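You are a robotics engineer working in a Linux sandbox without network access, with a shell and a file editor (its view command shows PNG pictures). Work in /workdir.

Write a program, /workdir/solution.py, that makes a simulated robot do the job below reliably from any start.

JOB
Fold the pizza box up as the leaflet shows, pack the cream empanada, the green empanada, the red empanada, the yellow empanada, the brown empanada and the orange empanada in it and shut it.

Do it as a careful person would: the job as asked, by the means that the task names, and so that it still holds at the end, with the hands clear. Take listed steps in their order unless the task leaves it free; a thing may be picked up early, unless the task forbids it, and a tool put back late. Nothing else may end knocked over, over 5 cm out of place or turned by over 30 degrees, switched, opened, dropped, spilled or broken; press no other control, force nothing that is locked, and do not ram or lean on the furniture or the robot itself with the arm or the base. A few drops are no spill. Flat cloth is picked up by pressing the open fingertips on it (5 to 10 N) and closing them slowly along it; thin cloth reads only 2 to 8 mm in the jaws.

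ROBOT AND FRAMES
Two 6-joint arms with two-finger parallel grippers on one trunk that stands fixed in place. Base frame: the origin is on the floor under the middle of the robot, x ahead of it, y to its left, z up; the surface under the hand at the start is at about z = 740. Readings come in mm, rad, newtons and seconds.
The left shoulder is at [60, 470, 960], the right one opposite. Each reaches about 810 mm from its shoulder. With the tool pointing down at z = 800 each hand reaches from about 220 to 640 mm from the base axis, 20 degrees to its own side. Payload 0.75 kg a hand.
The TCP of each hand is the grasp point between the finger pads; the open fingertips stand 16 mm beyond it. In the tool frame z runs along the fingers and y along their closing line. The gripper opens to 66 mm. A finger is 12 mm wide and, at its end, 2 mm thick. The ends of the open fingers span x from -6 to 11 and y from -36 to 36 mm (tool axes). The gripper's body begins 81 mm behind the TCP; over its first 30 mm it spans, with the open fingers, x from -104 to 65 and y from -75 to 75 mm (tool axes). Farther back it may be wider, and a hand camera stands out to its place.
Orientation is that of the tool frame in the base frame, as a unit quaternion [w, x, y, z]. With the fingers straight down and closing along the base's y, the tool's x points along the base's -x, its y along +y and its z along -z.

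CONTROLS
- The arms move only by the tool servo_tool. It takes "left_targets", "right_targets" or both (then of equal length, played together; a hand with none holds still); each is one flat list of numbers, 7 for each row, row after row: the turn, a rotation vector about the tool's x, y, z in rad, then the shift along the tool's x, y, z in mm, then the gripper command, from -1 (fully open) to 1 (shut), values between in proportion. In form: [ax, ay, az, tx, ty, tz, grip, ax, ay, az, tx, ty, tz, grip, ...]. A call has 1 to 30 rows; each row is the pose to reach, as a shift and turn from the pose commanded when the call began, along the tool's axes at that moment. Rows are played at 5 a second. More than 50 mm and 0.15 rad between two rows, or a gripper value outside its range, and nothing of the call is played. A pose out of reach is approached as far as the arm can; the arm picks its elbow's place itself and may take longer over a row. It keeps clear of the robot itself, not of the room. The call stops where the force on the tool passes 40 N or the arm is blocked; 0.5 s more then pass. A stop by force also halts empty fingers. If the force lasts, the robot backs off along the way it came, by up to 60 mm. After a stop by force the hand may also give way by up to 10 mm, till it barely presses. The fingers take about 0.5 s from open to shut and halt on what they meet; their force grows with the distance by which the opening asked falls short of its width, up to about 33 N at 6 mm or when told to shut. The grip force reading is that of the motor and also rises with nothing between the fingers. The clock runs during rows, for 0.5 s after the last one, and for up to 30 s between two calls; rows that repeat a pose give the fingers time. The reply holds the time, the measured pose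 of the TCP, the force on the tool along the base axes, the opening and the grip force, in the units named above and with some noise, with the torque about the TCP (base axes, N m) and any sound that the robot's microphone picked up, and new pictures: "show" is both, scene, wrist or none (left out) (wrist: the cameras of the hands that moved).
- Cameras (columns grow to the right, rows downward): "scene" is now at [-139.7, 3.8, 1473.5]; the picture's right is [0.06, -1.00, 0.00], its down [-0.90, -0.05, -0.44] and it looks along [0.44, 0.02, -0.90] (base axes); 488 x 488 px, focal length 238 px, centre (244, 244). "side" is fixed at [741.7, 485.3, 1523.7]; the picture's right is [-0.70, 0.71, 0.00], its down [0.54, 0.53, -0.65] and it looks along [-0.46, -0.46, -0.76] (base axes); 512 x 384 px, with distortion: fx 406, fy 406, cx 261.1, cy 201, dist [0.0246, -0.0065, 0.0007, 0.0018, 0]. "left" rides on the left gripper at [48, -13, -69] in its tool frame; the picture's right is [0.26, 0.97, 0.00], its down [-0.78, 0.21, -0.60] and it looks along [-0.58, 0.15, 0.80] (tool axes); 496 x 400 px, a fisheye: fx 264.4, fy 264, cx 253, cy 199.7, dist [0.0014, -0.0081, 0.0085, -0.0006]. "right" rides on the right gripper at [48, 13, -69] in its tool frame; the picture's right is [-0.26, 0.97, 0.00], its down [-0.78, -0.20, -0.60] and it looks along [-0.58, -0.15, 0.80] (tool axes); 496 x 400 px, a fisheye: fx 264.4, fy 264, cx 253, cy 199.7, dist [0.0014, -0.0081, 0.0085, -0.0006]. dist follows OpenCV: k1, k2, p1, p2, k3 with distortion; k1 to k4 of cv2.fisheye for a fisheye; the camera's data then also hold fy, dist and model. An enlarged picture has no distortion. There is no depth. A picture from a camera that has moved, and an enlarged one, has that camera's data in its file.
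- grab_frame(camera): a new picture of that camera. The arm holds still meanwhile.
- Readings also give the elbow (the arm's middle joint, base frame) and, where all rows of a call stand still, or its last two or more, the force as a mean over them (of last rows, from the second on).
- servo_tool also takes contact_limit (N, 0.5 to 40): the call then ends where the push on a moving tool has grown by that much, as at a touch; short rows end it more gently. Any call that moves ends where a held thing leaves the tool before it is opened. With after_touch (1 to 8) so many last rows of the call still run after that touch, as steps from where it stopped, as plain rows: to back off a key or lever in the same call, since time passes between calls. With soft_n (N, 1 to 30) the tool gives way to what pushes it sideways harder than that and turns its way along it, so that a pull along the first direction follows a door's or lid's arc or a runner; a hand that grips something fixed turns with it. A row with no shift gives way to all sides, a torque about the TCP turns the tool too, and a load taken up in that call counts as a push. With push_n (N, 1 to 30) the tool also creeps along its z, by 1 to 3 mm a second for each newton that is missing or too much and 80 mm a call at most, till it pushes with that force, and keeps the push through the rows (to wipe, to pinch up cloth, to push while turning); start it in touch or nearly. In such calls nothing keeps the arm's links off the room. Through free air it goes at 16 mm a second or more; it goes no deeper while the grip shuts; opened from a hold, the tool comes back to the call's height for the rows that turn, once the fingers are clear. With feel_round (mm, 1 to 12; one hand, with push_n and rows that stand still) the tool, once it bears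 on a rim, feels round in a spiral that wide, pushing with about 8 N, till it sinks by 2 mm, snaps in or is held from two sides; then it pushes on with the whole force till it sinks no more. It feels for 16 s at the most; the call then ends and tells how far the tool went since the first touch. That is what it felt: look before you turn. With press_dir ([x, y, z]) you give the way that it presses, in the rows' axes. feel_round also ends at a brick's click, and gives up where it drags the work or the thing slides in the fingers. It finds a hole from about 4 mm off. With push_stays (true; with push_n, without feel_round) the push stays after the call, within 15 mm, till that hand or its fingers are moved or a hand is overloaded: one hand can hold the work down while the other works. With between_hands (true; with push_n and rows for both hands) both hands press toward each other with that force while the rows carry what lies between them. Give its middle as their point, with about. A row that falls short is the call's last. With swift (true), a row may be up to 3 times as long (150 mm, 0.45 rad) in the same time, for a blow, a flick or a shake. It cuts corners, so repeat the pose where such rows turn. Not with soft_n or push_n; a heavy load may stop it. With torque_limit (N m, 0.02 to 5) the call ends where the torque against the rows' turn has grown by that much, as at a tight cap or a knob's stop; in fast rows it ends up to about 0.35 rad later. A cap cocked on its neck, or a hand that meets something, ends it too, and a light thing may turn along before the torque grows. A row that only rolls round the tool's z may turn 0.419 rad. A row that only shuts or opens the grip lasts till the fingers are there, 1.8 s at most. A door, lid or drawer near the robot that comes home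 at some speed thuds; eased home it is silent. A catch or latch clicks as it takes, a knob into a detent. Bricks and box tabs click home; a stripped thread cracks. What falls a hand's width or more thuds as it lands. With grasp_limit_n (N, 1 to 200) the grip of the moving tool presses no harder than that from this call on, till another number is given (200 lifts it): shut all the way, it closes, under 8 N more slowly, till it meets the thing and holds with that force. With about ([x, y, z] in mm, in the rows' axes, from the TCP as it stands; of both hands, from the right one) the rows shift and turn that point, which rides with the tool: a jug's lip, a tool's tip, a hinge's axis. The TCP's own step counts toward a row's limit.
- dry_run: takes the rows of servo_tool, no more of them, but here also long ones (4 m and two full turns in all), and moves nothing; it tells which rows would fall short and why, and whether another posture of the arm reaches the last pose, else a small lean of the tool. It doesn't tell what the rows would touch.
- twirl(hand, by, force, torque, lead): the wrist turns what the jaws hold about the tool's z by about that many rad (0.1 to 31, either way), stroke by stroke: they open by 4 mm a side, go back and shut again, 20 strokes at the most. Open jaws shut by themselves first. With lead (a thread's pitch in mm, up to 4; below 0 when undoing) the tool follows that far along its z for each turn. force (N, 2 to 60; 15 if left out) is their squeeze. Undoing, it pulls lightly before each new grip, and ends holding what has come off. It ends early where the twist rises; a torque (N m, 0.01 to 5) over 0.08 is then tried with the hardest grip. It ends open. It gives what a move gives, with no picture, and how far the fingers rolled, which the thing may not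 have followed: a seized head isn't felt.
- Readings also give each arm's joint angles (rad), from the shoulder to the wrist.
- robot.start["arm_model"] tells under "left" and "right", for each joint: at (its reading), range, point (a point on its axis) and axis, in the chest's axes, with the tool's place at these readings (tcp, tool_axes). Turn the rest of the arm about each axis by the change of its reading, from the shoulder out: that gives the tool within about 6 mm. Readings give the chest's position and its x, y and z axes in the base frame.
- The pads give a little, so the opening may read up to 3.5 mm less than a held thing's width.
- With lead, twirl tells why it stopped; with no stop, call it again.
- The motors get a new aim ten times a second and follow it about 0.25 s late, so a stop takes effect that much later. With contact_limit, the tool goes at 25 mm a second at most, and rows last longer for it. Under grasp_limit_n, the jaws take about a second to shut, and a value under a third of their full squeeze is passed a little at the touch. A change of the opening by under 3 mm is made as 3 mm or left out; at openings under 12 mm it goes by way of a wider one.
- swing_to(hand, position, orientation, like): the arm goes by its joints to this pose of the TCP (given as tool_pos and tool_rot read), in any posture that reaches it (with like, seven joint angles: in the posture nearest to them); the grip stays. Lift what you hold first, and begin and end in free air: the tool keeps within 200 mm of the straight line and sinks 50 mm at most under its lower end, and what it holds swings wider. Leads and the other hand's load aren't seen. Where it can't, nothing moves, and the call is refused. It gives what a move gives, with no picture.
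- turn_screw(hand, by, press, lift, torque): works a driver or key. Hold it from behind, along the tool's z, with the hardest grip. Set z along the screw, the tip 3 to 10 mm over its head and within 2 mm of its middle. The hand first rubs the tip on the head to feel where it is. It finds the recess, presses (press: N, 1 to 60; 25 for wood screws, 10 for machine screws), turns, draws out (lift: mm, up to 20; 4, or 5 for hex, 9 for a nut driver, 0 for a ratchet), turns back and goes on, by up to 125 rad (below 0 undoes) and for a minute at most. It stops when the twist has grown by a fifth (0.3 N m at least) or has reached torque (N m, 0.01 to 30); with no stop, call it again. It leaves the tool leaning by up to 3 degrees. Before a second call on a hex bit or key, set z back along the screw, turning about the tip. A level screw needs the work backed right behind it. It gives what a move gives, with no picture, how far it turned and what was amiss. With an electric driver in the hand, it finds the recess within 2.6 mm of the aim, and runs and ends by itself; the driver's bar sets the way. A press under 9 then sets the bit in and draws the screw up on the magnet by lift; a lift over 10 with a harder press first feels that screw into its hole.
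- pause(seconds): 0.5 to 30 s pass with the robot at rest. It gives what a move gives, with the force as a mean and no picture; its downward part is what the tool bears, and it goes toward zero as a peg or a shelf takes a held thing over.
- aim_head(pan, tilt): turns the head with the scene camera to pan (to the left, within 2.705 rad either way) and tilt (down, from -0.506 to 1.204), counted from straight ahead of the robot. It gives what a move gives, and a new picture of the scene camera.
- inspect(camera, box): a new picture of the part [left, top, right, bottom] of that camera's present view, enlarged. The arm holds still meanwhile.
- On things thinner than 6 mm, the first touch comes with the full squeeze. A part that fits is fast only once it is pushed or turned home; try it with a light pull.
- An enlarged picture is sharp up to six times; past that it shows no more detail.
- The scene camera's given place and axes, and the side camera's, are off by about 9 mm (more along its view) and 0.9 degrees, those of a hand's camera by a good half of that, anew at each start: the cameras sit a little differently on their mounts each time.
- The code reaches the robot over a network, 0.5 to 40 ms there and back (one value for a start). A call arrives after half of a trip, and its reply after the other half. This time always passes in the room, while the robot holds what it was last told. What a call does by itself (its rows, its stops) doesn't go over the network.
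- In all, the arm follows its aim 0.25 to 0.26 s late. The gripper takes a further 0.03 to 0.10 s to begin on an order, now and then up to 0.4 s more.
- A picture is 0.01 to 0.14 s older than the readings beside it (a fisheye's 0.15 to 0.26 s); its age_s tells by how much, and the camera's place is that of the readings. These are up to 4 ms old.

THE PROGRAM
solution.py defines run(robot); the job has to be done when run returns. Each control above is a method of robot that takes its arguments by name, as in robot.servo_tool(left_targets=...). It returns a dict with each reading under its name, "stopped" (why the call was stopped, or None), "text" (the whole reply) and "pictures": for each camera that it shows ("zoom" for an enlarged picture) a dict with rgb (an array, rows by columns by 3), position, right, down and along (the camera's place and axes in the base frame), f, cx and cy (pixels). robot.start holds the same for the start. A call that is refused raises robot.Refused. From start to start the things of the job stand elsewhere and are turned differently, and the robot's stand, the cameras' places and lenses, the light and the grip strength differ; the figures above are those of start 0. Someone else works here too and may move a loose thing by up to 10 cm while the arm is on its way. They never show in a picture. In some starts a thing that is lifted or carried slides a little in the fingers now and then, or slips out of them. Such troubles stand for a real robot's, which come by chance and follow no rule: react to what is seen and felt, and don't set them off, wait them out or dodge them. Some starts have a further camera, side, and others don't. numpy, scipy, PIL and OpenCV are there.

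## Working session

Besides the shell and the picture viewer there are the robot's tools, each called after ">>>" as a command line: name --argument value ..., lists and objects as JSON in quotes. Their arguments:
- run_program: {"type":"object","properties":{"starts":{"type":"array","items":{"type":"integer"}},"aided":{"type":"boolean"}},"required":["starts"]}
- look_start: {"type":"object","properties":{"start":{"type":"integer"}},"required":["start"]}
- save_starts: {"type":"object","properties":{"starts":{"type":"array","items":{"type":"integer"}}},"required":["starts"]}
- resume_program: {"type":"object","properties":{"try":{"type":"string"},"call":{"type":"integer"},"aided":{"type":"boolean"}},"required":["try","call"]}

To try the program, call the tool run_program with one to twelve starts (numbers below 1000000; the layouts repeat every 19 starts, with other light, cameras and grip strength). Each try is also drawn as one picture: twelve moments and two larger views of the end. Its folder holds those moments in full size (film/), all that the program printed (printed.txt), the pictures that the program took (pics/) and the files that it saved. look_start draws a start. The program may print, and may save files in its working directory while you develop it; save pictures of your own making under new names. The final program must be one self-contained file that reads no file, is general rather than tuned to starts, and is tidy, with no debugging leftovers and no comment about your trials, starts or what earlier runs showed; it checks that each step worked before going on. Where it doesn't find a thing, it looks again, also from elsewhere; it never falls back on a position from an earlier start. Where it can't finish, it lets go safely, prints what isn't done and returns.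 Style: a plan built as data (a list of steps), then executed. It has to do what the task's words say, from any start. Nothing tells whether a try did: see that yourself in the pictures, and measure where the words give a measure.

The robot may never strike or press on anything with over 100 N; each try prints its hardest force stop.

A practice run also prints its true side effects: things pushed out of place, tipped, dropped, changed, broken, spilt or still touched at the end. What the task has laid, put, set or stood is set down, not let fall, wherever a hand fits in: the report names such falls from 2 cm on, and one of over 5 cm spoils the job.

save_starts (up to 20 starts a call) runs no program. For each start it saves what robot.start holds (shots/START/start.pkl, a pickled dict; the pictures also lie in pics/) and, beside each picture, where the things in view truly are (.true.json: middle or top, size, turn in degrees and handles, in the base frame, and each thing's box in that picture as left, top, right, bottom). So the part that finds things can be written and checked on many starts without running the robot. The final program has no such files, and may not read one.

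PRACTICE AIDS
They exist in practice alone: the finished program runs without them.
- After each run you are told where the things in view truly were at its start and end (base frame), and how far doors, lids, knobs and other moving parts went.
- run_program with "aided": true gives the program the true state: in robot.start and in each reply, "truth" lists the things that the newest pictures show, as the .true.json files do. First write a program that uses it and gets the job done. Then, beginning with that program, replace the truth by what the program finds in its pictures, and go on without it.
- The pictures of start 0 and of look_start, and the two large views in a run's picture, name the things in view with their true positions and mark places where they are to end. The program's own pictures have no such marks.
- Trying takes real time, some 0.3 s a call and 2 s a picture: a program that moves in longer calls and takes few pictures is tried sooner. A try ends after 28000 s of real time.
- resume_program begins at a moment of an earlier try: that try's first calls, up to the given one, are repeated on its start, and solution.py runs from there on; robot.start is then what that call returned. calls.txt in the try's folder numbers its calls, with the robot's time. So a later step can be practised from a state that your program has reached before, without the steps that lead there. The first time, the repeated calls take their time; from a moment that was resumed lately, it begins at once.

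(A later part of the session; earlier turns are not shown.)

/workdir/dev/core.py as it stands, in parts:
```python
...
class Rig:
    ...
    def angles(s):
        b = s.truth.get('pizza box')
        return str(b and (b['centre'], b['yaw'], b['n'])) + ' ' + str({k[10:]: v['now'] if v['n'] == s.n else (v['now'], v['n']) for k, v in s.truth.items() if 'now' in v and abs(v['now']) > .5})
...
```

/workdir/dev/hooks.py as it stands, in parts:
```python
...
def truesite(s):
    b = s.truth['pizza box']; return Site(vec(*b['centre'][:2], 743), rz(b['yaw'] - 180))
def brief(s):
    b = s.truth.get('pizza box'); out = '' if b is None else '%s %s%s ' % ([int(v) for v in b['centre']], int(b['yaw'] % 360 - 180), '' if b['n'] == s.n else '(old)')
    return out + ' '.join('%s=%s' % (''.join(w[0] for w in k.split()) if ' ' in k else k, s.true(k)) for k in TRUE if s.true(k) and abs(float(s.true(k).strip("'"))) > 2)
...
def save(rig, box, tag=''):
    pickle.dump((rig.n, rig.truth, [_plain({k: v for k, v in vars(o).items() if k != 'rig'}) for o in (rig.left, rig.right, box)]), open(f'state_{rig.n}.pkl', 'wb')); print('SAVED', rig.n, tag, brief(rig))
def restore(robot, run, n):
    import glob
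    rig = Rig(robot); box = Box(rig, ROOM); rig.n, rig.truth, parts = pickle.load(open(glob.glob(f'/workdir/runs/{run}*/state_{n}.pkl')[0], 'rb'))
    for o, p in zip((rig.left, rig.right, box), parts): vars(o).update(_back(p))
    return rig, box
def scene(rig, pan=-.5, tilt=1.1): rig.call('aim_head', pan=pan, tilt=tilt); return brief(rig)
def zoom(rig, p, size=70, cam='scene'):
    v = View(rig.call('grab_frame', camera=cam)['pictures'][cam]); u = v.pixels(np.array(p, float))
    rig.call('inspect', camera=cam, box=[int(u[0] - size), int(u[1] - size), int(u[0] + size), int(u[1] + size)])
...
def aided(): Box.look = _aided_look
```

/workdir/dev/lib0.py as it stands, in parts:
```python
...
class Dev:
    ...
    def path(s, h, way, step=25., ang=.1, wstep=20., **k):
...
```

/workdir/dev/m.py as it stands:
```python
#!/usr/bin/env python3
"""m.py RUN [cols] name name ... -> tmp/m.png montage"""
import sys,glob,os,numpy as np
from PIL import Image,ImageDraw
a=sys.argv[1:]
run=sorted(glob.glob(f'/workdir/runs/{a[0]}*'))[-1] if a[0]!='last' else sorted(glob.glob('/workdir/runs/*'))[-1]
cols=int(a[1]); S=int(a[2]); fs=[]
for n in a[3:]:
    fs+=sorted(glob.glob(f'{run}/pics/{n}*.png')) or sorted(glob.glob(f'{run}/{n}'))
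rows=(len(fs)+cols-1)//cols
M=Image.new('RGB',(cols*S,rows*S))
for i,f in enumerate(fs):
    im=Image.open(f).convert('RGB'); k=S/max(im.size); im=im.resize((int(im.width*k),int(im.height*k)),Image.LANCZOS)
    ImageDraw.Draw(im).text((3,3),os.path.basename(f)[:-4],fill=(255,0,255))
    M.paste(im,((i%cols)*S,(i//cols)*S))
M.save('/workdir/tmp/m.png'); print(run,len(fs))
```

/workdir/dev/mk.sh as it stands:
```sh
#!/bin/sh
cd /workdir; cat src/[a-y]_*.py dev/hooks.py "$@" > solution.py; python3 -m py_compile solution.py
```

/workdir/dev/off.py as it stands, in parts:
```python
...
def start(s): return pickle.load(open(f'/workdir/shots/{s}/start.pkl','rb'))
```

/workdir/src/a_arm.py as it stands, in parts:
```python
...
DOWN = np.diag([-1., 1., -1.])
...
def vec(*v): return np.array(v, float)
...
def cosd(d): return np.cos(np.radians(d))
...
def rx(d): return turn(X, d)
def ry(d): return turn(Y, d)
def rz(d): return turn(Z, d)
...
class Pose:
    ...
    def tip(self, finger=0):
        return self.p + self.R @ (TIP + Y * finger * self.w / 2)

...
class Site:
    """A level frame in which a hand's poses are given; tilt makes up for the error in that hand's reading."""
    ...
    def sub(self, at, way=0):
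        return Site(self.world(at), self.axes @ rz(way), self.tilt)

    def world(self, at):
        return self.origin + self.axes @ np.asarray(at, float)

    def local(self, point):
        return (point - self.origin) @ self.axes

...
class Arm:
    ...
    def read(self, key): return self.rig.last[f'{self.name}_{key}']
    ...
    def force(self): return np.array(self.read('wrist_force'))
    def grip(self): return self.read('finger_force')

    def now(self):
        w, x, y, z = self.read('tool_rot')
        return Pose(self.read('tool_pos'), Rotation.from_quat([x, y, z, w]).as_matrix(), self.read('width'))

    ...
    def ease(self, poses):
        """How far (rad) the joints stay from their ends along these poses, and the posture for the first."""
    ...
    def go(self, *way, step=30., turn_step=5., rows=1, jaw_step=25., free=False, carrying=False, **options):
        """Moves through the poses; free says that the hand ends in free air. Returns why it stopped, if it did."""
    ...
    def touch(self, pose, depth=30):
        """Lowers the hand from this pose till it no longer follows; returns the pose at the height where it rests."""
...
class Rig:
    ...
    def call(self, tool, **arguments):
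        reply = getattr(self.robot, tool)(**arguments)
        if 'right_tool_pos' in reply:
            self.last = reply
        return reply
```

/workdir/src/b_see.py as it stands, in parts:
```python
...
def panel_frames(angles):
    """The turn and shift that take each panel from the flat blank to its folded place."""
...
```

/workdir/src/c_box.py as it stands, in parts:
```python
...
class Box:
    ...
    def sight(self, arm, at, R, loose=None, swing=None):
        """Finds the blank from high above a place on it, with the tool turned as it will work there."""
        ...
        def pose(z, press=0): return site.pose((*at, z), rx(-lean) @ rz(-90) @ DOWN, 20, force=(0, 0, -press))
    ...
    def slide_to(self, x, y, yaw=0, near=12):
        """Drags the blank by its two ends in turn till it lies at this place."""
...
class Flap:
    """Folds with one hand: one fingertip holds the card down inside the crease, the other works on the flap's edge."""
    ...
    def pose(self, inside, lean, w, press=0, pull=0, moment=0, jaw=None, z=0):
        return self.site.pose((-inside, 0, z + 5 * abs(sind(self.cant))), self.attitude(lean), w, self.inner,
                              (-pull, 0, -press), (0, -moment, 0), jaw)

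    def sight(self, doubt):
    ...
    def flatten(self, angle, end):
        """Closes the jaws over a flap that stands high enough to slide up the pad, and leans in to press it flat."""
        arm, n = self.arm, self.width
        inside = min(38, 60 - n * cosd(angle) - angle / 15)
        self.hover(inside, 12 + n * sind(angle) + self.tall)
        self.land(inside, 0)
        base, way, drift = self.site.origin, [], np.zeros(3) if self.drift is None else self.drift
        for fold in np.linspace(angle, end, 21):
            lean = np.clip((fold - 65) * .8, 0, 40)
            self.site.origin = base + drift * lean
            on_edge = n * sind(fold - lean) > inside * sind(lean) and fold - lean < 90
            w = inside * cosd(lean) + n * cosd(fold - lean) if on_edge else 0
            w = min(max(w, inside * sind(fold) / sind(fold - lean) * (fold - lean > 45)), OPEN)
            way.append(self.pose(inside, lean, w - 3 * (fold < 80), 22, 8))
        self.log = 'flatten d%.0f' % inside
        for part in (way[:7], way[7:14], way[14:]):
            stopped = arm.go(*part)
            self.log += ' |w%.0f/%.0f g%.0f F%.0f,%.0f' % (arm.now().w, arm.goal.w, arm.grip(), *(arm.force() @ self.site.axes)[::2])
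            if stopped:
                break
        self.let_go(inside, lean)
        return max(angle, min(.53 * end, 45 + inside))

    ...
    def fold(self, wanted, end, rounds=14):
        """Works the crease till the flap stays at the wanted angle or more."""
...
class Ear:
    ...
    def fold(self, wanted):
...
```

```bash
cd /workdir; ls runs/074_start4/pics | grep png | tail -4; python3 dev/m.py 074 2 600 609_zoom 603_right
```

```text
665_right.png
666_scene.png
667_scene.png
668_zoom.pngTraceback (most recent call last):
    fh = fp.fileno()
         ^^^^^^^^^
AttributeError: '_idat' object has no attribute 'fileno'

During handling of the above exception, another exception occurred:

Traceback (most recent call last):
  File "/workdir/dev/m.py", line 16, in <module>
    M.save('/workdir/tmp/m.png'); print(run,len(fs))
    ~~~~~~^^^^^^^^^^^^^^^^^^^^^^
ValueError: cannot write empty image
```

View /workdir/tmp/m.png

```bash
cd /workdir; python3 - <<'E'
s=open('dev/m.py').read()
s=s.replace("for n in a[3:]:\n","allp=sorted(glob.glob(f'{run}/pics/*.png'),key=lambda f:int(os.path.basename(f).split('_')[0]))\nfor n in a[3:]:\n    if ':' in n:\n        k,lo,hi=n.split(':'); fs+=[f for f in allp if k in os.path.basename(f)][int(lo) if lo else None:int(hi) if hi else None]; continue\n")
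open('dev/m.py','w').write(s)
E
python3 dev/m.py 074 2 600 zoom:-1: right:-1:
```

```text
/workdir/runs/074_start4 2
```

View /workdir/tmp/m.png

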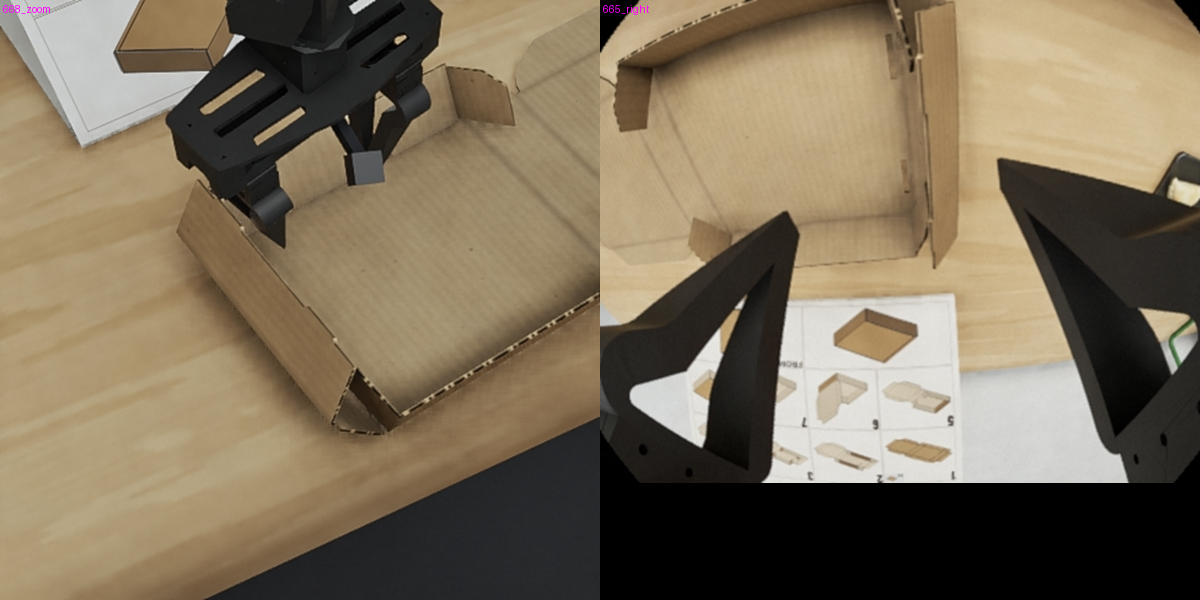

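```bash
cd /workdir; python3 - <<'E'
s=open('src/c_box.py').read()
s=s.replace("lean = np.clip((fold - 65) * .8, 0, 40)","lean = np.clip(fold - 45, 0, 42) if self.tall else np.clip((fold - 65) * .8, 0, 40)")
open('src/c_box.py','w').write(s)
E
cat > dev/t9.py <<'E'
def tr(rig): return ' '.join(str(rig.true(k)) for k in ('front','top','inner','far front ear','near front ear','far side','near side'))
def run(robot):
    aided(); rig,box=restore(robot,'074_start4',588); a=rig.right
    f=Flap(box,'front'); f.drift=np.zeros(3)
    try: f.fold(48,105,1)
    except Stuck as e: pass
    save(rig,box)
    f.sight(2); R,t=panel_frames(box.angles)['inner']; c=R@vec(0,161.4+38,-3)+t; s0,z0=c[1]-106.6,c[2]; print('C',s0,z0)
    site=box.site.sub((0,106.6,0),90); R=rz(90*f.inner)@DOWN
    def P(s,z,w,F=0,jaw=None): return site.pose((s,0,z),R,w,f.inner,(0,0,-F),jaw=jaw)
    a.go(P(s0+4,z0+20,66),free=True,grasp_limit_n=200)
    for p in ((s0,z0-2,66,2),(-12,58,66,6),(-30,48,66,10),(-42,36,50,14),(-42,26,38,14),(-36,16,26,10),(-30,11,16,6),(-27,9,10,6,0)):
        st=a.go(P(*p),step=4,jaw_step=4,show='both'); print(p,'|',tr(rig),'| tip',site.local(a.now().tip(f.inner)),'w%.0f g%.0f'%(a.now().w,a.grip()),a.force()@site.axes,site.local(truesite(rig).world((0,106.6,0))))
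    a.go(P(-42,9,40),P(-42,90,40),jaw_step=5,free=True)
    print(scene(rig)); zoom(rig,box.site.world((0,100,20)),50); save(rig,box,'end')
E
sh dev/mk.sh dev/t9.py
```

```text
(no output)
```

>>> resume_program --try "074_start4" --call 588 --aided true

```text
start 4: the program ran to its end; ended at 788 s after 32 calls; force stops 0; side effects: none; picture: runs/075_start4/film.png
truly, at the start (base frame, mm): pizza box middle [359.0, -200.0, 741.0], turned 179.0 degrees; empanada middle [427.0, 194.0, 754.0], turned -91.0 degrees; pizza box inside top [359.0, -201.0, 743.0], turned 179.0 degrees; empanada middle [436.0, 292.0, 754.0], turned -101.0 degrees; empanada middle [505.0, 187.0, 754.0], turned -98.0 degrees; empanada middle [514.0, 285.0, 754.0], turned -88.0 degrees; empanada middle [582.0, 179.0, 754.0], turned -90.0 degrees; empanada middle [592.0, 278.0, 754.0], turned -99.0 degrees; baking sheet middle [508.0, 236.0, 744.0], turned -95.0 degrees; pizza box front wall middle [360.0, -69.0, 741.0], turned to -0.0 degrees (shut 90.0, open 0.0); pizza box wall top middle [360.0, -42.0, 741.0], turned to 0.0 degrees (shut 90.0, open 0.0); pizza box inner wall middle [360.0, -15.0, 741.0], turned to 0.0 degrees (shut 90.0, open 0.0); pizza box right front ear middle [234.0, -66.0, 741.0], turned to -0.0 degrees (shut 90.0, open 0.0); pizza box left front ear middle [485.0, -69.0, 741.0], turned to -0.0 degrees (shut 90.0, open 0.0); pizza box right side middle [233.0, -199.0, 741.0], turned to 0.0 degrees (shut 90.0, open 0.0); pizza box left side middle [484.0, -201.0, 741.0], turned to 0.0 degrees (shut 90.0, open 0.0)
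truly, at the end (base frame, mm): pizza box middle [399.0, -327.0, 742.0], turned -178.0 degrees; empanada middle [427.0, 194.0, 754.0], turned -91.0 degrees; pizza box inside top [399.0, -329.0, 743.0], turned -178.0 degrees; empanada middle [436.0, 292.0, 754.0], turned -101.0 degrees; empanada middle [505.0, 187.0, 754.0], turned -98.0 degrees; empanada middle [514.0, 285.0, 754.0], turned -88.0 degrees; empanada middle [582.0, 179.0, 754.0], turned -90.0 degrees; empanada middle [592.0, 278.0, 754.0], turned -99.0 degrees; pizza box inner wall middle [394.0, -192.0, 801.0], turned to 68.0 degrees (shut 90.0, open 0.0); pizza box wall top middle [394.0, -184.0, 777.0], turned to 5.5 degrees (shut 90.0, open 0.0); pizza box front wall middle [395.0, -203.0, 758.0], turned to 43.5 degrees (shut 90.0, open 0.0); pizza box right front ear middle [310.0, -222.0, 775.0], turned to 79.7 degrees (shut 90.0, open 0.0); pizza box left front ear middle [476.0, -214.0, 772.0], turned to 75.2 degrees (shut 90.0, open 0.0); pizza box right side middle [288.0, -331.0, 764.0], turned to 65.9 degrees (shut 90.0, open 0.0); pizza box left side middle [507.0, -324.0, 765.0], turned to 73.9 degrees (shut 90.0, open 0.0); pizza box right back ear middle [315.0, -442.0, 774.0], turned to 72.3 degrees (shut 90.0, open 0.0)
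truly, parts that move: pizza box front wall turns from 90 (shut) to 0 (open) degrees: -0 at the start, -0 to 94.5 on the way, 43.5 at the end; pizza box wall top turns from 90 (shut) to 0 (open) degrees: 0 at the start, 0 to 13.1 on the way, 5.5 at the end; pizza box inner wall turns from 90 (shut) to 0 (open) degrees: 0 at the start, 0 to 102.6 on the way, 68 at the end; pizza box right front ear turns from 90 (shut) to 0 (open) degrees: -0 at the start, -0 to 117.9 on the way, 79.7 at the end; pizza box left front ear turns from 90 (shut) to 0 (open) degrees: -0 at the start, -0 to 106.1 on the way, 75.2 at the end; pizza box right side turns from 90 (shut) to 0 (open) degrees: 0 at the start, 0 to 65.9 on the way, 65.9 at the end; pizza box left side turns from 90 (shut) to 0 (open) degrees: 0 at the start, 0 to 73.9 on the way, 73.9 at the end; pizza box right back ear turns from 90 (shut) to 0 (open) degrees: 72.7 at the start, 72.3 to 72.7 on the way, 72.3 at the end
  [600] stopped in row 7 (right hand): the held thing left the tool; the commanded pose is now the measured one
    front flatten d9 |w45/44 g1 F7,15 |w44/43 g0 F3,18 |w31/31 g1 F-1,4 => 47 604 ['47', '4', '70']
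SAVED 604  [392, -276, 742] 4 fs=74 ns=66 front=47 top=4 inner=70 ffe=76 nfe=80 fbe=69' nbe=72
C 18.759765916470457 72.20190720970962
(np.float64(18.759765916470457), np.float64(70.20190720970962), 66, 2) | 43 5 78 76 80 74 66 | tip [15.5  3.9 68.7] w66 g0 [ 0.2 -0.1  2.8] [3.8 1.3 0.9]
(-12, 58, 66, 6) | 43 5 78 76 80 74 66 | tip [-15.8   8.1  52.4] w66 g0 [ 4.3 -3.3 -1.6] [3.8 1.3 0.9]
(-30, 48, 66, 10) | 36 5 78 76 80 74 66 | tip [-31.6  11.   40.1] w66 g0 [ 3.8 -3.5  0.1] [-8.2  1.   0.9]
(-42, 36, 50, 14) | 35 5 78 75 80 74 66 | tip [-45.5  13.9  25.8] w50 g0 [ 2.3 -3.2 -1.5] [-41.3   2.7   0.9]
(-42, 26, 38, 14) | 37 5 78 75 80 74 66 | tip [-46.4  14.7  15.1] w38 g0 [2.1 0.5 1.4] [-50.4   2.1   0.9]
(-36, 16, 26, 10) | 39 5 78 75 80 74 66 | tip [-42.7  14.6  10.8] w28 g5 [-2.2  5.1 13.1] [-55.3   0.6   0.9]
(-30, 11, 16, 6) | 47 7 74 75 80 74 66 | tip [-37.7   8.3  13. ] w23 g24 [-5.3  7.7 18.8] [-50.4  -5.4   0.9]
(-27, 9, 10, 6, 0) | 50 7 68 75 80 74 66 | tip [-36.    5.9  13.7] w20 g24 [-5.7  7.5 21.9] [-48.5  -6.5   0.9]
[399, -327, 742] 2 fs=74 ns=66 front=44 top=6 inner=68 ffe=75 nfe=80 fbe=69' nbe=72
SAVED 620 end [399, -327, 742] 2 fs=74 ns=66 front=44 top=6 inner=68 ffe=75 nfe=80 fbe=69' nbe=72
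```

```bash
cd /workdir; cat > tmp/k2.py <<'E'
exec(open('/workdir/dev/off.py').read())
class Rb: start=start(0)
rig=Rig(Rb); L=rig.left
for bx,yaw in ((400,0),(360,0),(360,-15),(330,0)):
  for sig in (0,15,30):
    out=[]
    for by in (-150,-180,-210,-240,-270,-300):
        site=Site(vec(bx,by,743),rz(yaw)); best='--'
        for lam in range(0,61,3):
            e,_=L.ease([site.pose((-50,103,8),ry(-sig)@rx(-lam)@DOWN,10)])
            if e>.06: best='%2d'%lam; break
        out.append(best)
    print(bx,yaw,'sigma',sig,out)
E
python3 tmp/k2.py
```

```text
400 0 sigma 0 [' 3', ' 9', '18', '30', '42', '--']
400 0 sigma 15 [' 0', ' 3', '12', '21', '30', '51']
400 0 sigma 30 [' 0', ' 0', ' 6', '15', '27', '42']
360 0 sigma 0 [' 0', ' 6', '12', '21', '33', '48']
360 0 sigma 15 [' 0', ' 0', ' 6', '15', '24', '42']
360 0 sigma 30 [' 0', ' 0', ' 3', '12', '21', '33']
360 -15 sigma 0 [' 0', ' 6', '18', '30', '--', '--']
360 -15 sigma 15 [' 0', ' 0', ' 3', '15', '27', '--']
360 -15 sigma 30 [' 0', ' 0', ' 0', ' 6', '15', '30']
330 0 sigma 0 [' 0', ' 0', ' 9', '18', '27', '39']
330 0 sigma 15 [' 0', ' 0', ' 3', '12', '21', '33']
330 0 sigma 30 [' 0', ' 0', ' 3', ' 9', '18', '30']
```

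```bash
cd /workdir; cat > dev/t9.py <<'E'
def tr(rig): return ' '.join(str(rig.true(k)) for k in ('front','top','inner','far front ear','near front ear','far side','near side'))+' '+brief(rig)[:20]
def run(robot):
    aided(); rig,box=restore(robot,'075_start4',604); a,l=rig.right,rig.left
    box.slide_to(390,-235,near=15); save(rig,box,'slid')
    box.sight(a,(0,60),DOWN); rs=box.site
    def PR(x,s,z,w,F=0,lean=0,jaw=None,finger=-1): return rs.pose((x,106.6+s,z),rx(lean)@DOWN,w,finger,(0,0,-F),jaw=jaw)
    a.go(PR(-25,-110,60,10,lean=20),PR(-25,-110,20,10,lean=20),free=True,grasp_limit_n=200); a.go(a.touch(PR(-25,-110,8,10,25,lean=20))); print('anchor',a.force())
    R=rx(-45)@DOWN; box.sight(l,(-60,140),R,swing=l.ease([box.site.pose((-60,140,170),R,66)])[1]); ls=box.site; print(ls.origin-rs.origin,box.twists)
    save(rig,box,'anchored')
    def PL(s,z,lam,w,sig=0,F=(0,0,0)): return ls.pose((-65,106.6+s,z),ry(-sig)@rx(-lam)@DOWN,w,1,F)
    ks=55*cosd(box.angles['front'])
    l.go(PL(ks+30,90,50,66),PL(ks+30,26,50,66),free=True,grasp_limit_n=200)
    for p in ((20,28,50,66,0,(0,-4,0)),(1,33,50,66,0,(0,-11,0)),(1,28,42,52,8,(0,-9,-3)),(1,20,32,38,20,(0,-4,-12))):
        st=l.go(PL(*p),step=4,jaw_step=4,turn_step=3,show='both'); print(p,'|',tr(rig),'| tip',ls.local(l.now().tip(1)),'w%.0f g%.0f'%(l.now().w,l.grip()),l.force())
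    zoom(rig,box.site.world((0,100,20)),50)
    a.go(PR(-25,-110,4,10,lean=20),PR(55,-90,80,66,lean=10),PR(55,-38,70,66),free=True); print(scene(rig)); save(rig,box,'held')
    zoom(rig,box.site.world((0,100,20)),50)
    for p in ((-38,32,60,6),(-36,24,42,12)):
        st=a.go(PR(55,*p),step=4,jaw_step=4,show='both'); print(p,'|',tr(rig),'| tip',rs.local(a.now().tip(-1)),'w%.0f g%.0f'%(a.now().w,a.grip()),a.force())
    l.go(PL(8,28,38,60,15),PL(50,70,45,66,10),PL(120,150,45,66),free=True)
    for p in ((-36,24,38,12),(-28,15,28,10),(-19,11,18,6),(-12,9,10,4,0,0)):
        st=a.go(PR(55,*p),step=3,jaw_step=4,show='both'); print(p,'|',tr(rig),'| tip',rs.local(a.now().tip(-1)),'w%.0f g%.0f'%(a.now().w,a.grip()),a.force())
    a.go(PR(55,-27,9,40),PR(55,-27,90,40),jaw_step=5,free=True)
    print(scene(rig)); zoom(rig,box.site.world((0,100,20)),50); save(rig,box,'end')
E
sh dev/mk.sh dev/t9.py
```

```text
(no output)
```

>>> resume_program --try "075_start4" --call 604 --aided true

```text
start 4: the program ran to its end; ended at 843 s after 44 calls; force stops 2, the hardest at 45 N; side effects: none; picture: runs/076_start4/film.png
truly, at the start (base frame, mm): pizza box middle [359.0, -200.0, 741.0], turned 179.0 degrees; empanada middle [427.0, 194.0, 754.0], turned -91.0 degrees; pizza box inside top [359.0, -201.0, 743.0], turned 179.0 degrees; empanada middle [436.0, 292.0, 754.0], turned -101.0 degrees; empanada middle [505.0, 187.0, 754.0], turned -98.0 degrees; empanada middle [514.0, 285.0, 754.0], turned -88.0 degrees; empanada middle [582.0, 179.0, 754.0], turned -90.0 degrees; empanada middle [592.0, 278.0, 754.0], turned -99.0 degrees; baking sheet middle [508.0, 236.0, 744.0], turned -95.0 degrees; pizza box front wall middle [360.0, -69.0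, 741.0], turned to -0.0 degrees (shut 90.0, open 0.0); pizza box wall top middle [360.0, -42.0, 741.0], turned to 0.0 degrees (shut 90.0, open 0.0); pizza box inner wall middle [360.0, -15.0, 741.0], turned to 0.0 degrees (shut 90.0, open 0.0); pizza box right front ear middle [234.0, -66.0, 741.0], turned to -0.0 degrees (shut 90.0, open 0.0); pizza box left front ear middle [485.0, -69.0, 741.0], turned to -0.0 degrees (shut 90.0, open 0.0); pizza box right side middle [233.0, -199.0, 741.0], turned to 0.0 degrees (shut 90.0, open 0.0); pizza box left side middle [484.0, -201.0, 741.0], turned to 0.0 degrees (shut 90.0, open 0.0)
truly, at the end (base frame, mm): pizza box middle [397.0, -242.0, 742.0], turned -175.0 degrees; empanada middle [427.0, 194.0, 754.0], turned -91.0 degrees; pizza box inside top [397.0, -244.0, 743.0], turned -175.0 degrees; empanada middle [436.0, 292.0, 754.0], turned -101.0 degrees; empanada middle [505.0, 187.0, 754.0], turned -98.0 degrees; empanada middle [514.0, 285.0, 754.0], turned -88.0 degrees; empanada middle [582.0, 179.0, 754.0], turned -90.0 degrees; empanada middle [592.0, 278.0, 754.0], turned -99.0 degrees; pizza box inner wall middle [387.0, -125.0, 800.0], turned to 84.6 degrees (shut 90.0, open 0.0); pizza box left front ear middle [466.0, -127.0, 771.0], turned to 79.2 degrees (shut 90.0, open 0.0); pizza box wall top middle [385.0, -107.0, 784.0], turned to 5.7 degrees (shut 90.0, open 0.0); pizza box front wall middle [387.0, -122.0, 762.0], turned to 56.0 degrees (shut 90.0, open 0.0); pizza box left side middle [504.0, -233.0, 765.0], turned to 77.2 degrees (shut 90.0, open 0.0); pizza box right front ear middle [309.0, -141.0, 772.0], turned to 80.5 degrees (shut 90.0, open 0.0); pizza box right side middle [291.0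, -251.0, 765.0], turned to 76.6 degrees (shut 90.0, open 0.0); pizza box left back ear middle [489.0, -347.0, 770.0], turned to 68.6 degrees (shut 90.0, open 0.0)
truly, parts that move: pizza box front wall turns from 90 (shut) to 0 (open) degrees: -0 at the start, -0 to 97.8 on the way, 56 at the end; pizza box wall top turns from 90 (shut) to 0 (open) degrees: 0 at the start, 0 to 8.4 on the way, 5.7 at the end; pizza box inner wall turns from 90 (shut) to 0 (open) degrees: 0 at the start, 0 to 84.7 on the way, 84.6 at the end; pizza box right front ear turns from 90 (shut) to 0 (open) degrees: -0 at the start, -0 to 126.3 on the way, 80.5 at the end; pizza box left front ear turns from 90 (shut) to 0 (open) degrees: -0 at the start, -0 to 127.3 on the way, 79.2 at the end; pizza box right side turns from 90 (shut) to 0 (open) degrees: 0 at the start, 0 to 80.3 on the way, 76.6 at the end; pizza box left side turns from 90 (shut) to 0 (open) degrees: 0 at the start, 0 to 80.3 on the way, 77.2 at the end; pizza box right back ear turns from 90 (shut) to 0 (open) degrees: 72.4 at the start, 72.3 to 72.4 on the way, 72.3 at the end
SAVED 613 slid [387, -235, 742] 2 fs=74' ns=66 front=47' top=4' inner=70' ffe=76' nfe=80' fbe=69 nbe=72
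anchor [ 4.9  4.8 10.4]
[0.5 3.4 7.5] {'right': np.float64(2.890890590138564), 'left': np.float64(5.0802705890218)}
SAVED 626 anchored [391, -233, 741] 2 fs=74 ns=66 front=46 top=4' inner=70 ffe=76' nfe=80 fbe=69 nbe=72
(20, 28, 50, 66, 0, (0, -4, 0)) | 68 5 75 76' 80 73 66 [391, -233, 741] 2 f | tip [-69.7 124.3  30.3] w66 g0 [-2.7  7.5  1.3]
(1, 33, 50, 66, 0, (0, -11, 0)) | 95 3 68 76' 114 74 68 [390, -238, 741] 3 f | tip [-75.2 101.2  36.3] w66 g0 [-2.2 12.4  2.2]
(1, 28, 42, 52, 8, (0, -9, -3)) | 96 3 68 76' 116 72 70 [390, -239, 741] 4 f | tip [-78.1  97.7  32.8] w52 g1 [-2.9  9.9  5.2]
(1, 20, 32, 38, 20, (0, -4, -12)) | 98 4 70 76' 120 71 72 [390, -239, 741] 4 f | tip [-80.5  95.7  34.3] w43 g13 [-4.8  9.6 19.2]
[391, -239, 741] 4 fs=72 ns=73 front=98 top=4 inner=73 ffe=123 nfe=122 fbe=69' nbe=72
SAVED 635 held [391, -239, 741] 4 fs=72 ns=73 front=98 top=4 inner=73 ffe=123 nfe=122 fbe=69' nbe=72
  [638] stopped in row 10 (right hand): the force on the tool passed its limit at 45 N (the readings are from after the stop); the command
(-38, 32, 60, 6) | 97 7 74 125 124 74 74 [392, -239, 741] 4 f | tip [56.  68.1 57.1] w60 g0 [0.9 1.1 3.5]
  [639] stopped in row 9 (right hand): the force on the tool passed its limit at 40 N (the readings are from after the stop); the commande
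(-36, 24, 42, 12) | 96 7 76 126 125 76 76 [398, -238, 741] 6 f | tip [59.5 72.6 55.1] w42 g0 [0.7 0.8 3.9]
(-36, 24, 38, 12) | 96 8 79 127 126 78 78 [399, -237, 741] 6 f | tip [60.4 73.2 53.2] w40 g3 [-8.1 -6.6 33.4]
(-28, 15, 28, 10) | 95 8 80 127 126 78 78 [405, -228, 741] 5 f | tip [68.3 84.5 53. ] w30 g6 [-11.4 -10.2  34.1]
(-19, 11, 18, 6) | 95 8 81 127 126 79 79 [406, -226, 741] 4 f | tip [69.9 93.4 52.6] w23 g12 [-10.8 -10.9  32.9]
(-12, 9, 10, 4, 0, 0) | 93 8 84 126 125 80 80 [406, -226, 741] 4 f | tip [ 69.8 109.   53. ] w9 g24 [-5.2 -4.6 34.5]
[397, -242, 742] 5 fs=77 ns=77 front=56 top=6 inner=85 ffe=79 nfe=80 fbe=69 nbe=72'
SAVED 648 end [397, -242, 742] 5 fs=77 ns=77 front=56 top=6 inner=85 ffe=79 nfe=80 fbe=69 nbe=72'
```

```bash
cd /workdir; python3 dev/m.py 076 3 520 zoom:: left:-2: right:-3:-2
```

```text
/workdir/runs/076_start4 6
```

View /workdir/tmp/m.png

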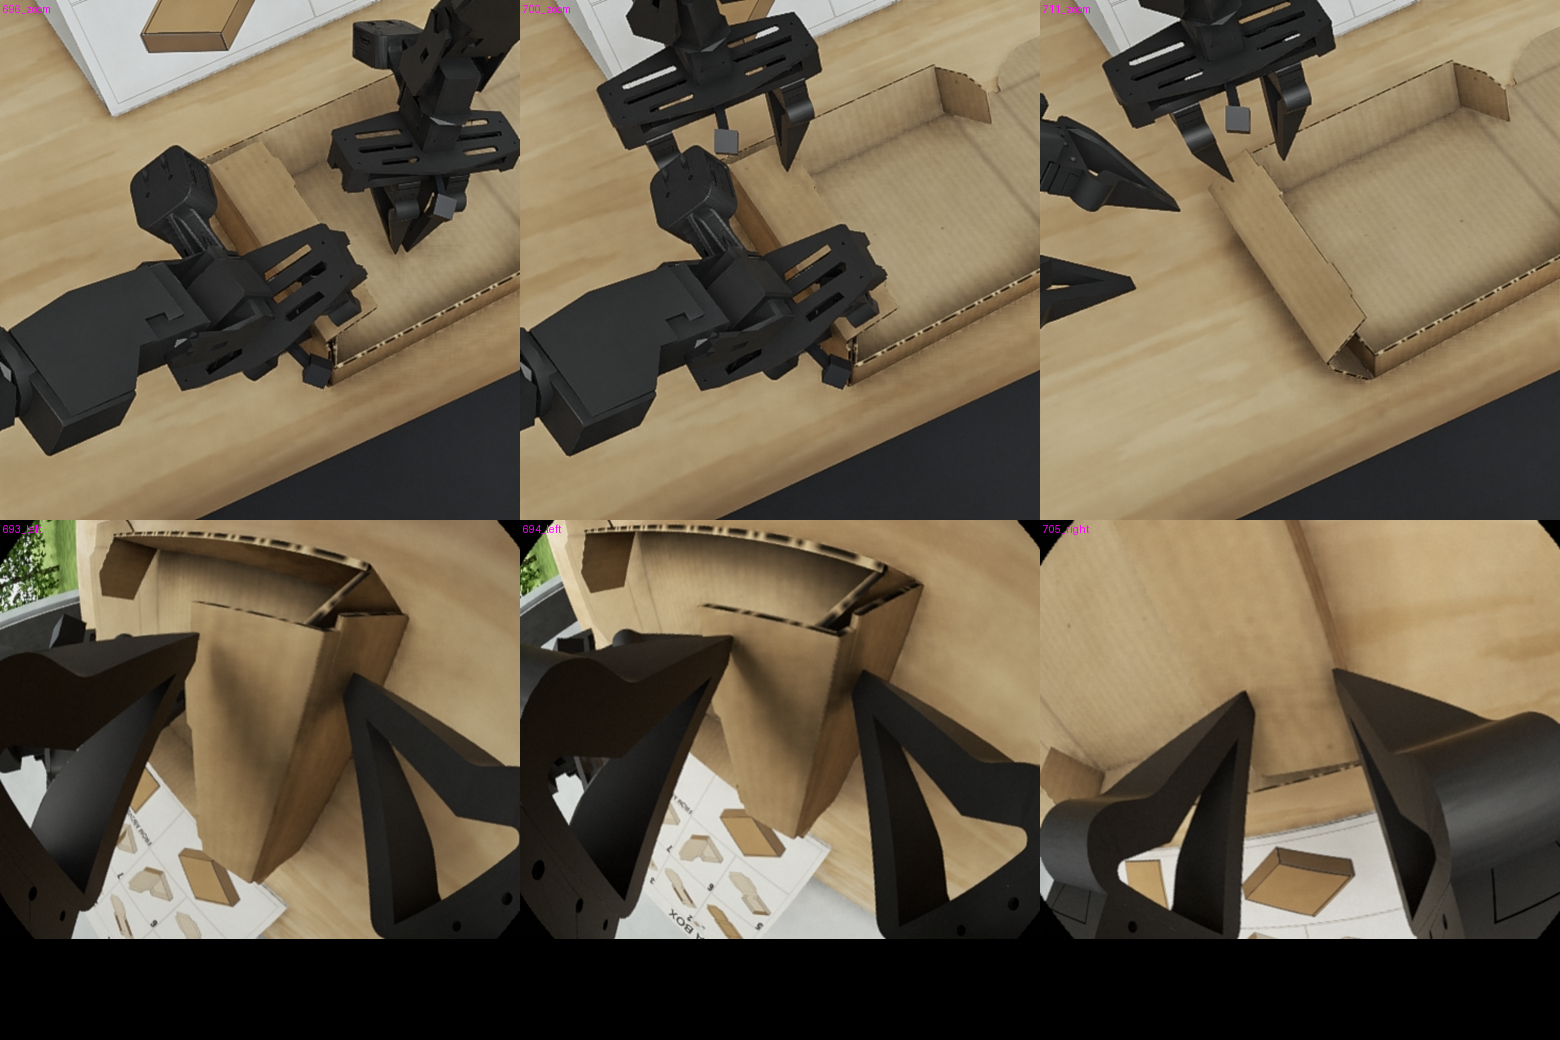

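```bash
cd /workdir; cat > dev/t9.py <<'E'
def tr(rig): return ' '.join(str(rig.true(k)) for k in ('front','top','inner','far front ear','near front ear','far side','near side'))+' '+brief(rig)[:20]
def run(robot):
    aided(); rig,box=restore(robot,'076_start4',635); a,l=rig.right,rig.left; ls=box.site
    def PL(s,z,lam,w,sig=0,F=(0,0,0)): return ls.pose((-65,106.6+s,z),ry(-sig)@rx(-lam)@DOWN,w,1,F)
    for i in range(3):
        t=time.time()
        for k in range(3): rig.call('pause',seconds=30)
        print(scene(rig),'real %.0f'%(time.time()-t))
    l.go(PL(8,28,38,60,15),PL(50,70,45,66,10),PL(120,150,45,66),free=True)
    print(scene(rig))
    rig.call('pause',seconds=30); print(scene(rig))
E
sh dev/mk.sh dev/t9.py
```

```text
(no output)
```

>>> resume_program --try "076_start4" --call 635 --aided true

```text
start 4: the program ran to its end; ended at 1121 s after 16 calls; force stops 0; side effects: none; picture: runs/077_start4/film.png
truly, at the start (base frame, mm): pizza box middle [359.0, -200.0, 741.0], turned 179.0 degrees; empanada middle [427.0, 194.0, 754.0], turned -91.0 degrees; pizza box inside top [359.0, -201.0, 743.0], turned 179.0 degrees; empanada middle [436.0, 292.0, 754.0], turned -101.0 degrees; empanada middle [505.0, 187.0, 754.0], turned -98.0 degrees; empanada middle [514.0, 285.0, 754.0], turned -88.0 degrees; empanada middle [582.0, 179.0, 754.0], turned -90.0 degrees; empanada middle [592.0, 278.0, 754.0], turned -99.0 degrees; baking sheet middle [508.0, 236.0, 744.0], turned -95.0 degrees; pizza box front wall middle [360.0, -69.0, 741.0], turned to -0.0 degrees (shut 90.0, open 0.0); pizza box wall top middle [360.0, -42.0, 741.0], turned to 0.0 degrees (shut 90.0, open 0.0); pizza box inner wall middle [360.0, -15.0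, 741.0], turned to 0.0 degrees (shut 90.0, open 0.0); pizza box right front ear middle [234.0, -66.0, 741.0], turned to -0.0 degrees (shut 90.0, open 0.0); pizza box left front ear middle [485.0, -69.0, 741.0], turned to -0.0 degrees (shut 90.0, open 0.0); pizza box right side middle [233.0, -199.0, 741.0], turned to 0.0 degrees (shut 90.0, open 0.0); pizza box left side middle [484.0, -201.0, 741.0], turned to 0.0 degrees (shut 90.0, open 0.0)
truly, at the end (base frame, mm): pizza box middle [392.0, -241.0, 742.0], turned -176.0 degrees; empanada middle [427.0, 194.0, 754.0], turned -91.0 degrees; pizza box inside top [392.0, -242.0, 743.0], turned -176.0 degrees; empanada middle [436.0, 292.0, 754.0], turned -101.0 degrees; empanada middle [505.0, 187.0, 754.0], turned -98.0 degrees; empanada middle [514.0, 285.0, 754.0], turned -88.0 degrees; empanada middle [582.0, 179.0, 754.0], turned -90.0 degrees; empanada middle [592.0, 278.0, 754.0], turned -99.0 degrees; pizza box left front ear middle [463.0, -127.0, 771.0], turned to 79.2 degrees (shut 90.0, open 0.0); pizza box inner wall middle [384.0, -124.0, 800.0], turned to 84.7 degrees (shut 90.0, open 0.0); pizza box wall top middle [383.0, -106.0, 784.0], turned to 5.6 degrees (shut 90.0, open 0.0); pizza box front wall middle [384.0, -121.0, 762.0], turned to 56.0 degrees (shut 90.0, open 0.0); pizza box left side middle [499.0, -234.0, 765.0], turned to 77.2 degrees (shut 90.0, open 0.0); pizza box right front ear middle [306.0, -138.0, 772.0], turned to 80.4 degrees (shut 90.0, open 0.0); pizza box right side middle [285.0, -248.0, 765.0], turned to 76.6 degrees (shut 90.0, open 0.0); pizza box left back ear middle [481.0, -348.0, 770.0], turned to 68.6 degrees (shut 90.0, open 0.0)
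truly, parts that move: pizza box front wall turns from 90 (shut) to 0 (open) degrees: -0 at the start, -0 to 97.8 on the way, 56 at the end; pizza box wall top turns from 90 (shut) to 0 (open) degrees: 0 at the start, 0 to 7.8 on the way, 5.6 at the end; pizza box inner wall turns from 90 (shut) to 0 (open) degrees: 0 at the start, 0 to 104.9 on the way, 84.7 at the end; pizza box right front ear turns from 90 (shut) to 0 (open) degrees: -0 at the start, -0 to 127.9 on the way, 80.4 at the end; pizza box left front ear turns from 90 (shut) to 0 (open) degrees: -0 at the start, -0 to 127.7 on the way, 79.2 at the end; pizza box right side turns from 90 (shut) to 0 (open) degrees: 0 at the start, 0 to 92.2 on the way, 76.6 at the end; pizza box left side turns from 90 (shut) to 0 (open) degrees: 0 at the start, 0 to 91.8 on the way, 77.2 at the end; pizza box right back ear turns from 90 (shut) to 0 (open) degrees: 72.3 at the start, 72.3 to 72.3 on the way, 72.3 at the end
[391, -241, 741] 4 fs=81 ns=81 front=94 top=5 inner=87 ffe=128 nfe=128 fbe=69' nbe=72 real 147
[391, -242, 741] 4 fs=86 ns=86 front=92 top=7 inner=92 ffe=124 nfe=125 fbe=69' nbe=72 real 152
[391, -242, 741] 4 fs=92 ns=92 front=91 top=8 inner=105 ffe=114 nfe=114 fbe=69' nbe=72 real 135
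[392, -241, 742] 4 fs=77 ns=77 front=56 top=6 inner=85 ffe=79 nfe=80 fbe=69 nbe=72'
[392, -241, 742] 4 fs=77 ns=77 front=56 top=6 inner=85 ffe=79 nfe=80 fbe=69 nbe=72'
```

```bash
cd /workdir; cat > dev/t9.py <<'E'
def tr(rig): return ' '.join(str(rig.true(k)) for k in ('front','top','inner','far front ear','near front ear','far side','near side'))+' '+brief(rig)[:19]
def run(robot):
    aided(); rig,box=restore(robot,'076_start4',626); a,l=rig.right,rig.left; ls=box.site
    rs=Site(ls.origin-vec(.5,3.4,7.5),ls.axes,box.tilts['right'])
    def PR(x,s,z,w,F=0,lean=0,jaw=None,finger=-1): return rs.pose((x,106.6+s,z),rx(lean)@DOWN,w,finger,(0,0,-F),jaw=jaw)
    def PL(s,z,lam,w,sig=0,F=(0,0,0)): return ls.pose((-58,106.6+s,z),ry(-sig)@rx(-lam)@DOWN,w,1,F)
    ks=55*cosd(box.angles['front'])
    l.go(PL(ks+30,90,50,66),PL(ks+30,26,50,66),free=True,grasp_limit_n=200)
    for p in ((13,30,50,66,0,(0,-6,0)),(13,26,42,52,8,(0,-6,-3)),(11,18,32,42,20,(0,-2,-12))):
        st=l.go(PL(*p),step=4,jaw_step=4,turn_step=3,show='scene'); print(p[:4],'|',tr(rig),'| tip',ls.local(l.now().tip(1)),'w%.0f g%.0f'%(l.now().w,l.grip()),l.force())
    a.go(PR(-25,-110,4,10,lean=20),PR(55,-90,80,66,lean=10),PR(55,-30,70,66),free=True); print(scene(rig)); save(rig,box,'held')
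    zoom(rig,box.site.world((0,100,20)),50)
    for p in ((-30,40,60,8),(-30,32,42,12)):
        st=a.go(PR(55,*p),step=4,jaw_step=4,show='scene'); print(p,'|',tr(rig),'| tip',rs.local(a.now().tip(-1)),'w%.0f g%.0f'%(a.now().w,a.grip()),a.force())
    l.go(PL(14,28,38,60,15),PL(50,70,45,66,10),PL(120,150,45,66),free=True)
    for p in ((-30,26,34,12),(-26,18,27,10),(-19,13,18,6),(-12,9,10,4,0,0)):
        st=a.go(PR(55,*p),step=3,jaw_step=4,show='scene'); print(p,'|',tr(rig),'| tip',rs.local(a.now().tip(-1)),'w%.0f g%.0f'%(a.now().w,a.grip()),a.force())
    zoom(rig,box.site.world((0,100,20)),50); save(rig,box,'squeezed')
    a.go(PR(55,-27,9,40),PR(55,-27,90,40),jaw_step=5,free=True)
    print(scene(rig)); zoom(rig,box.site.world((0,100,20)),50); save(rig,box,'end')
E
sh dev/mk.sh dev/t9.py
```

```text
(no output)
```

>>> resume_program --try "076_start4" --call 626 --aided true

```text
start 4: the program ran to its end; ended at 833 s after 21 calls; force stops 1, the hardest at 42 N; side effects: none; picture: runs/078_start4/film.png
truly, at the start (base frame, mm): pizza box middle [359.0, -200.0, 741.0], turned 179.0 degrees; empanada middle [427.0, 194.0, 754.0], turned -91.0 degrees; pizza box inside top [359.0, -201.0, 743.0], turned 179.0 degrees; empanada middle [436.0, 292.0, 754.0], turned -101.0 degrees; empanada middle [505.0, 187.0, 754.0], turned -98.0 degrees; empanada middle [514.0, 285.0, 754.0], turned -88.0 degrees; empanada middle [582.0, 179.0, 754.0], turned -90.0 degrees; empanada middle [592.0, 278.0, 754.0], turned -99.0 degrees; baking sheet middle [508.0, 236.0, 744.0], turned -95.0 degrees; pizza box front wall middle [360.0, -69.0, 741.0], turned to -0.0 degrees (shut 90.0, open 0.0); pizza box wall top middle [360.0, -42.0, 741.0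], turned to 0.0 degrees (shut 90.0, open 0.0); pizza box inner wall middle [360.0, -15.0, 741.0], turned to 0.0 degrees (shut 90.0, open 0.0); pizza box right front ear middle [234.0, -66.0, 741.0], turned to -0.0 degrees (shut 90.0, open 0.0); pizza box left front ear middle [485.0, -69.0, 741.0], turned to -0.0 degrees (shut 90.0, open 0.0); pizza box right side middle [233.0, -199.0, 741.0], turned to 0.0 degrees (shut 90.0, open 0.0); pizza box left side middle [484.0, -201.0, 741.0], turned to 0.0 degrees (shut 90.0, open 0.0)
truly, at the end (base frame, mm): pizza box middle [399.0, -234.0, 742.0], turned -178.0 degrees; empanada middle [427.0, 194.0, 754.0], turned -91.0 degrees; pizza box inside top [399.0, -236.0, 743.0], turned -178.0 degrees; empanada middle [436.0, 292.0, 754.0], turned -101.0 degrees; empanada middle [505.0, 187.0, 754.0], turned -98.0 degrees; empanada middle [514.0, 285.0, 754.0], turned -88.0 degrees; empanada middle [582.0, 179.0, 754.0], turned -90.0 degrees; empanada middle [592.0, 278.0, 754.0], turned -99.0 degrees; pizza box inner wall middle [396.0, -115.0, 800.0], turned to 84.7 degrees (shut 90.0, open 0.0); pizza box left front ear middle [475.0, -123.0, 771.0], turned to 78.3 degrees (shut 90.0, open 0.0); pizza box wall top middle [396.0, -98.0, 783.0], turned to 5.7 degrees (shut 90.0, open 0.0); pizza box front wall middle [396.0, -113.0, 761.0], turned to 53.6 degrees (shut 90.0, open 0.0); pizza box left side middle [506.0, -232.0, 765.0], turned to 77.2 degrees (shut 90.0, open 0.0); pizza box right front ear middle [317.0, -128.0, 772.0], turned to 80.4 degrees (shut 90.0, open 0.0); pizza box right side middle [292.0, -237.0, 765.0], turned to 76.6 degrees (shut 90.0, open 0.0); pizza box left back ear middle [485.0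, -345.0, 770.0], turned to 68.6 degrees (shut 90.0, open 0.0)
truly, parts that move: pizza box front wall turns from 90 (shut) to 0 (open) degrees: -0 at the start, -0 to 94.2 on the way, 53.6 at the end; pizza box wall top turns from 90 (shut) to 0 (open) degrees: 0 at the start, 0 to 9.1 on the way, 5.7 at the end; pizza box inner wall turns from 90 (shut) to 0 (open) degrees: 0 at the start, 0 to 90.5 on the way, 84.7 at the end; pizza box right front ear turns from 90 (shut) to 0 (open) degrees: -0 at the start, -0 to 124.3 on the way, 80.4 at the end; pizza box left front ear turns from 90 (shut) to 0 (open) degrees: -0 at the start, -0 to 108.3 on the way, 78.3 at the end; pizza box right side turns from 90 (shut) to 0 (open) degrees: 0 at the start, 0 to 83.4 on the way, 76.6 at the end; pizza box left side turns from 90 (shut) to 0 (open) degrees: 0 at the start, 0 to 80.5 on the way, 77.2 at the end; pizza box right back ear turns from 90 (shut) to 0 (open) degrees: 72.3 at the start, 72.3 to 72.3 on the way, 72.3 at the end
(13, 30, 50, 66) | 82 4 72 76' 97 73 66 [391, -234, 741] 2  | tip [-64.5 115.4  35.3] w66 g0 [-3.4  8.2  3. ]
(13, 26, 42, 52) | 86 4 71 76' 101 73 67 [390, -235, 741] 2  | tip [-65.5 111.6  34. ] w52 g1 [-2.8  6.3  4.1]
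(11, 18, 32, 42) | 94 5 72 76' 116 75 71 [390, -235, 741] 2  | tip [-68.7 105.2  34.4] w45 g8 [-3.1  5.7 17.7]
[390, -235, 741] 2 fs=76 ns=72 front=94 top=5 inner=75 ffe=107 nfe=118 fbe=69' nbe=72
SAVED 632 held [390, -235, 741] 2 fs=76 ns=72 front=94 top=5 inner=75 ffe=107 nfe=118 fbe=69' nbe=72
(-30, 40, 60, 8) | 94 5 81 108 121 78 76 [390, -235, 741] 2  | tip [54.9 74.8 55.9] w61 g4 [-8.1 -5.2 28.7]
(-30, 32, 42, 12) | 94 6 84 108 123 79 78 [392, -234, 741] 3  | tip [55.6 76.4 53.3] w43 g4 [-6.1 -4.1 31.6]
(-30, 26, 34, 12) | 93 9 84 108 124 80 81 [394, -231, 741] 3  | tip [57.9 79.3 51.3] w36 g3 [-8.9 -6.4 35.3]
  [639] stopped in row 3 (right hand): the force on the tool passed its limit at 42 N (the readings are from after the stop); the commande
(-26, 18, 27, 10) | 93 9 84 108 124 80 81 [396, -233, 741] 3  | tip [58.7 77.7 51.6] w44 g0 [2.1 3.2 2.5]
(-19, 13, 18, 6) | 92 8 88 99 122 80 82 [401, -229, 741] 2  | tip [65.7 91.7 51.7] w24 g14 [-11.7 -10.   32. ]
(-12, 9, 10, 4, 0, 0) | 92 7 90 99 122 80 83 [404, -227, 741] 1  | tip [68.1 94.  51. ] w24 g23 [-12.1  -9.3  33. ]
SAVED 643 squeezed [404, -227, 741] 1 fs=80 ns=83 front=92 top=7 inner=90 ffe=98 nfe=122 fbe=69 nbe=72'
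[399, -234, 742] 2 fs=77 ns=77 front=54 top=6 inner=85 ffe=78 nfe=80 fbe=69 nbe=72'
SAVED 647 end [399, -234, 742] 2 fs=77 ns=77 front=54 top=6 inner=85 ffe=78 nfe=80 fbe=69 nbe=72'
```

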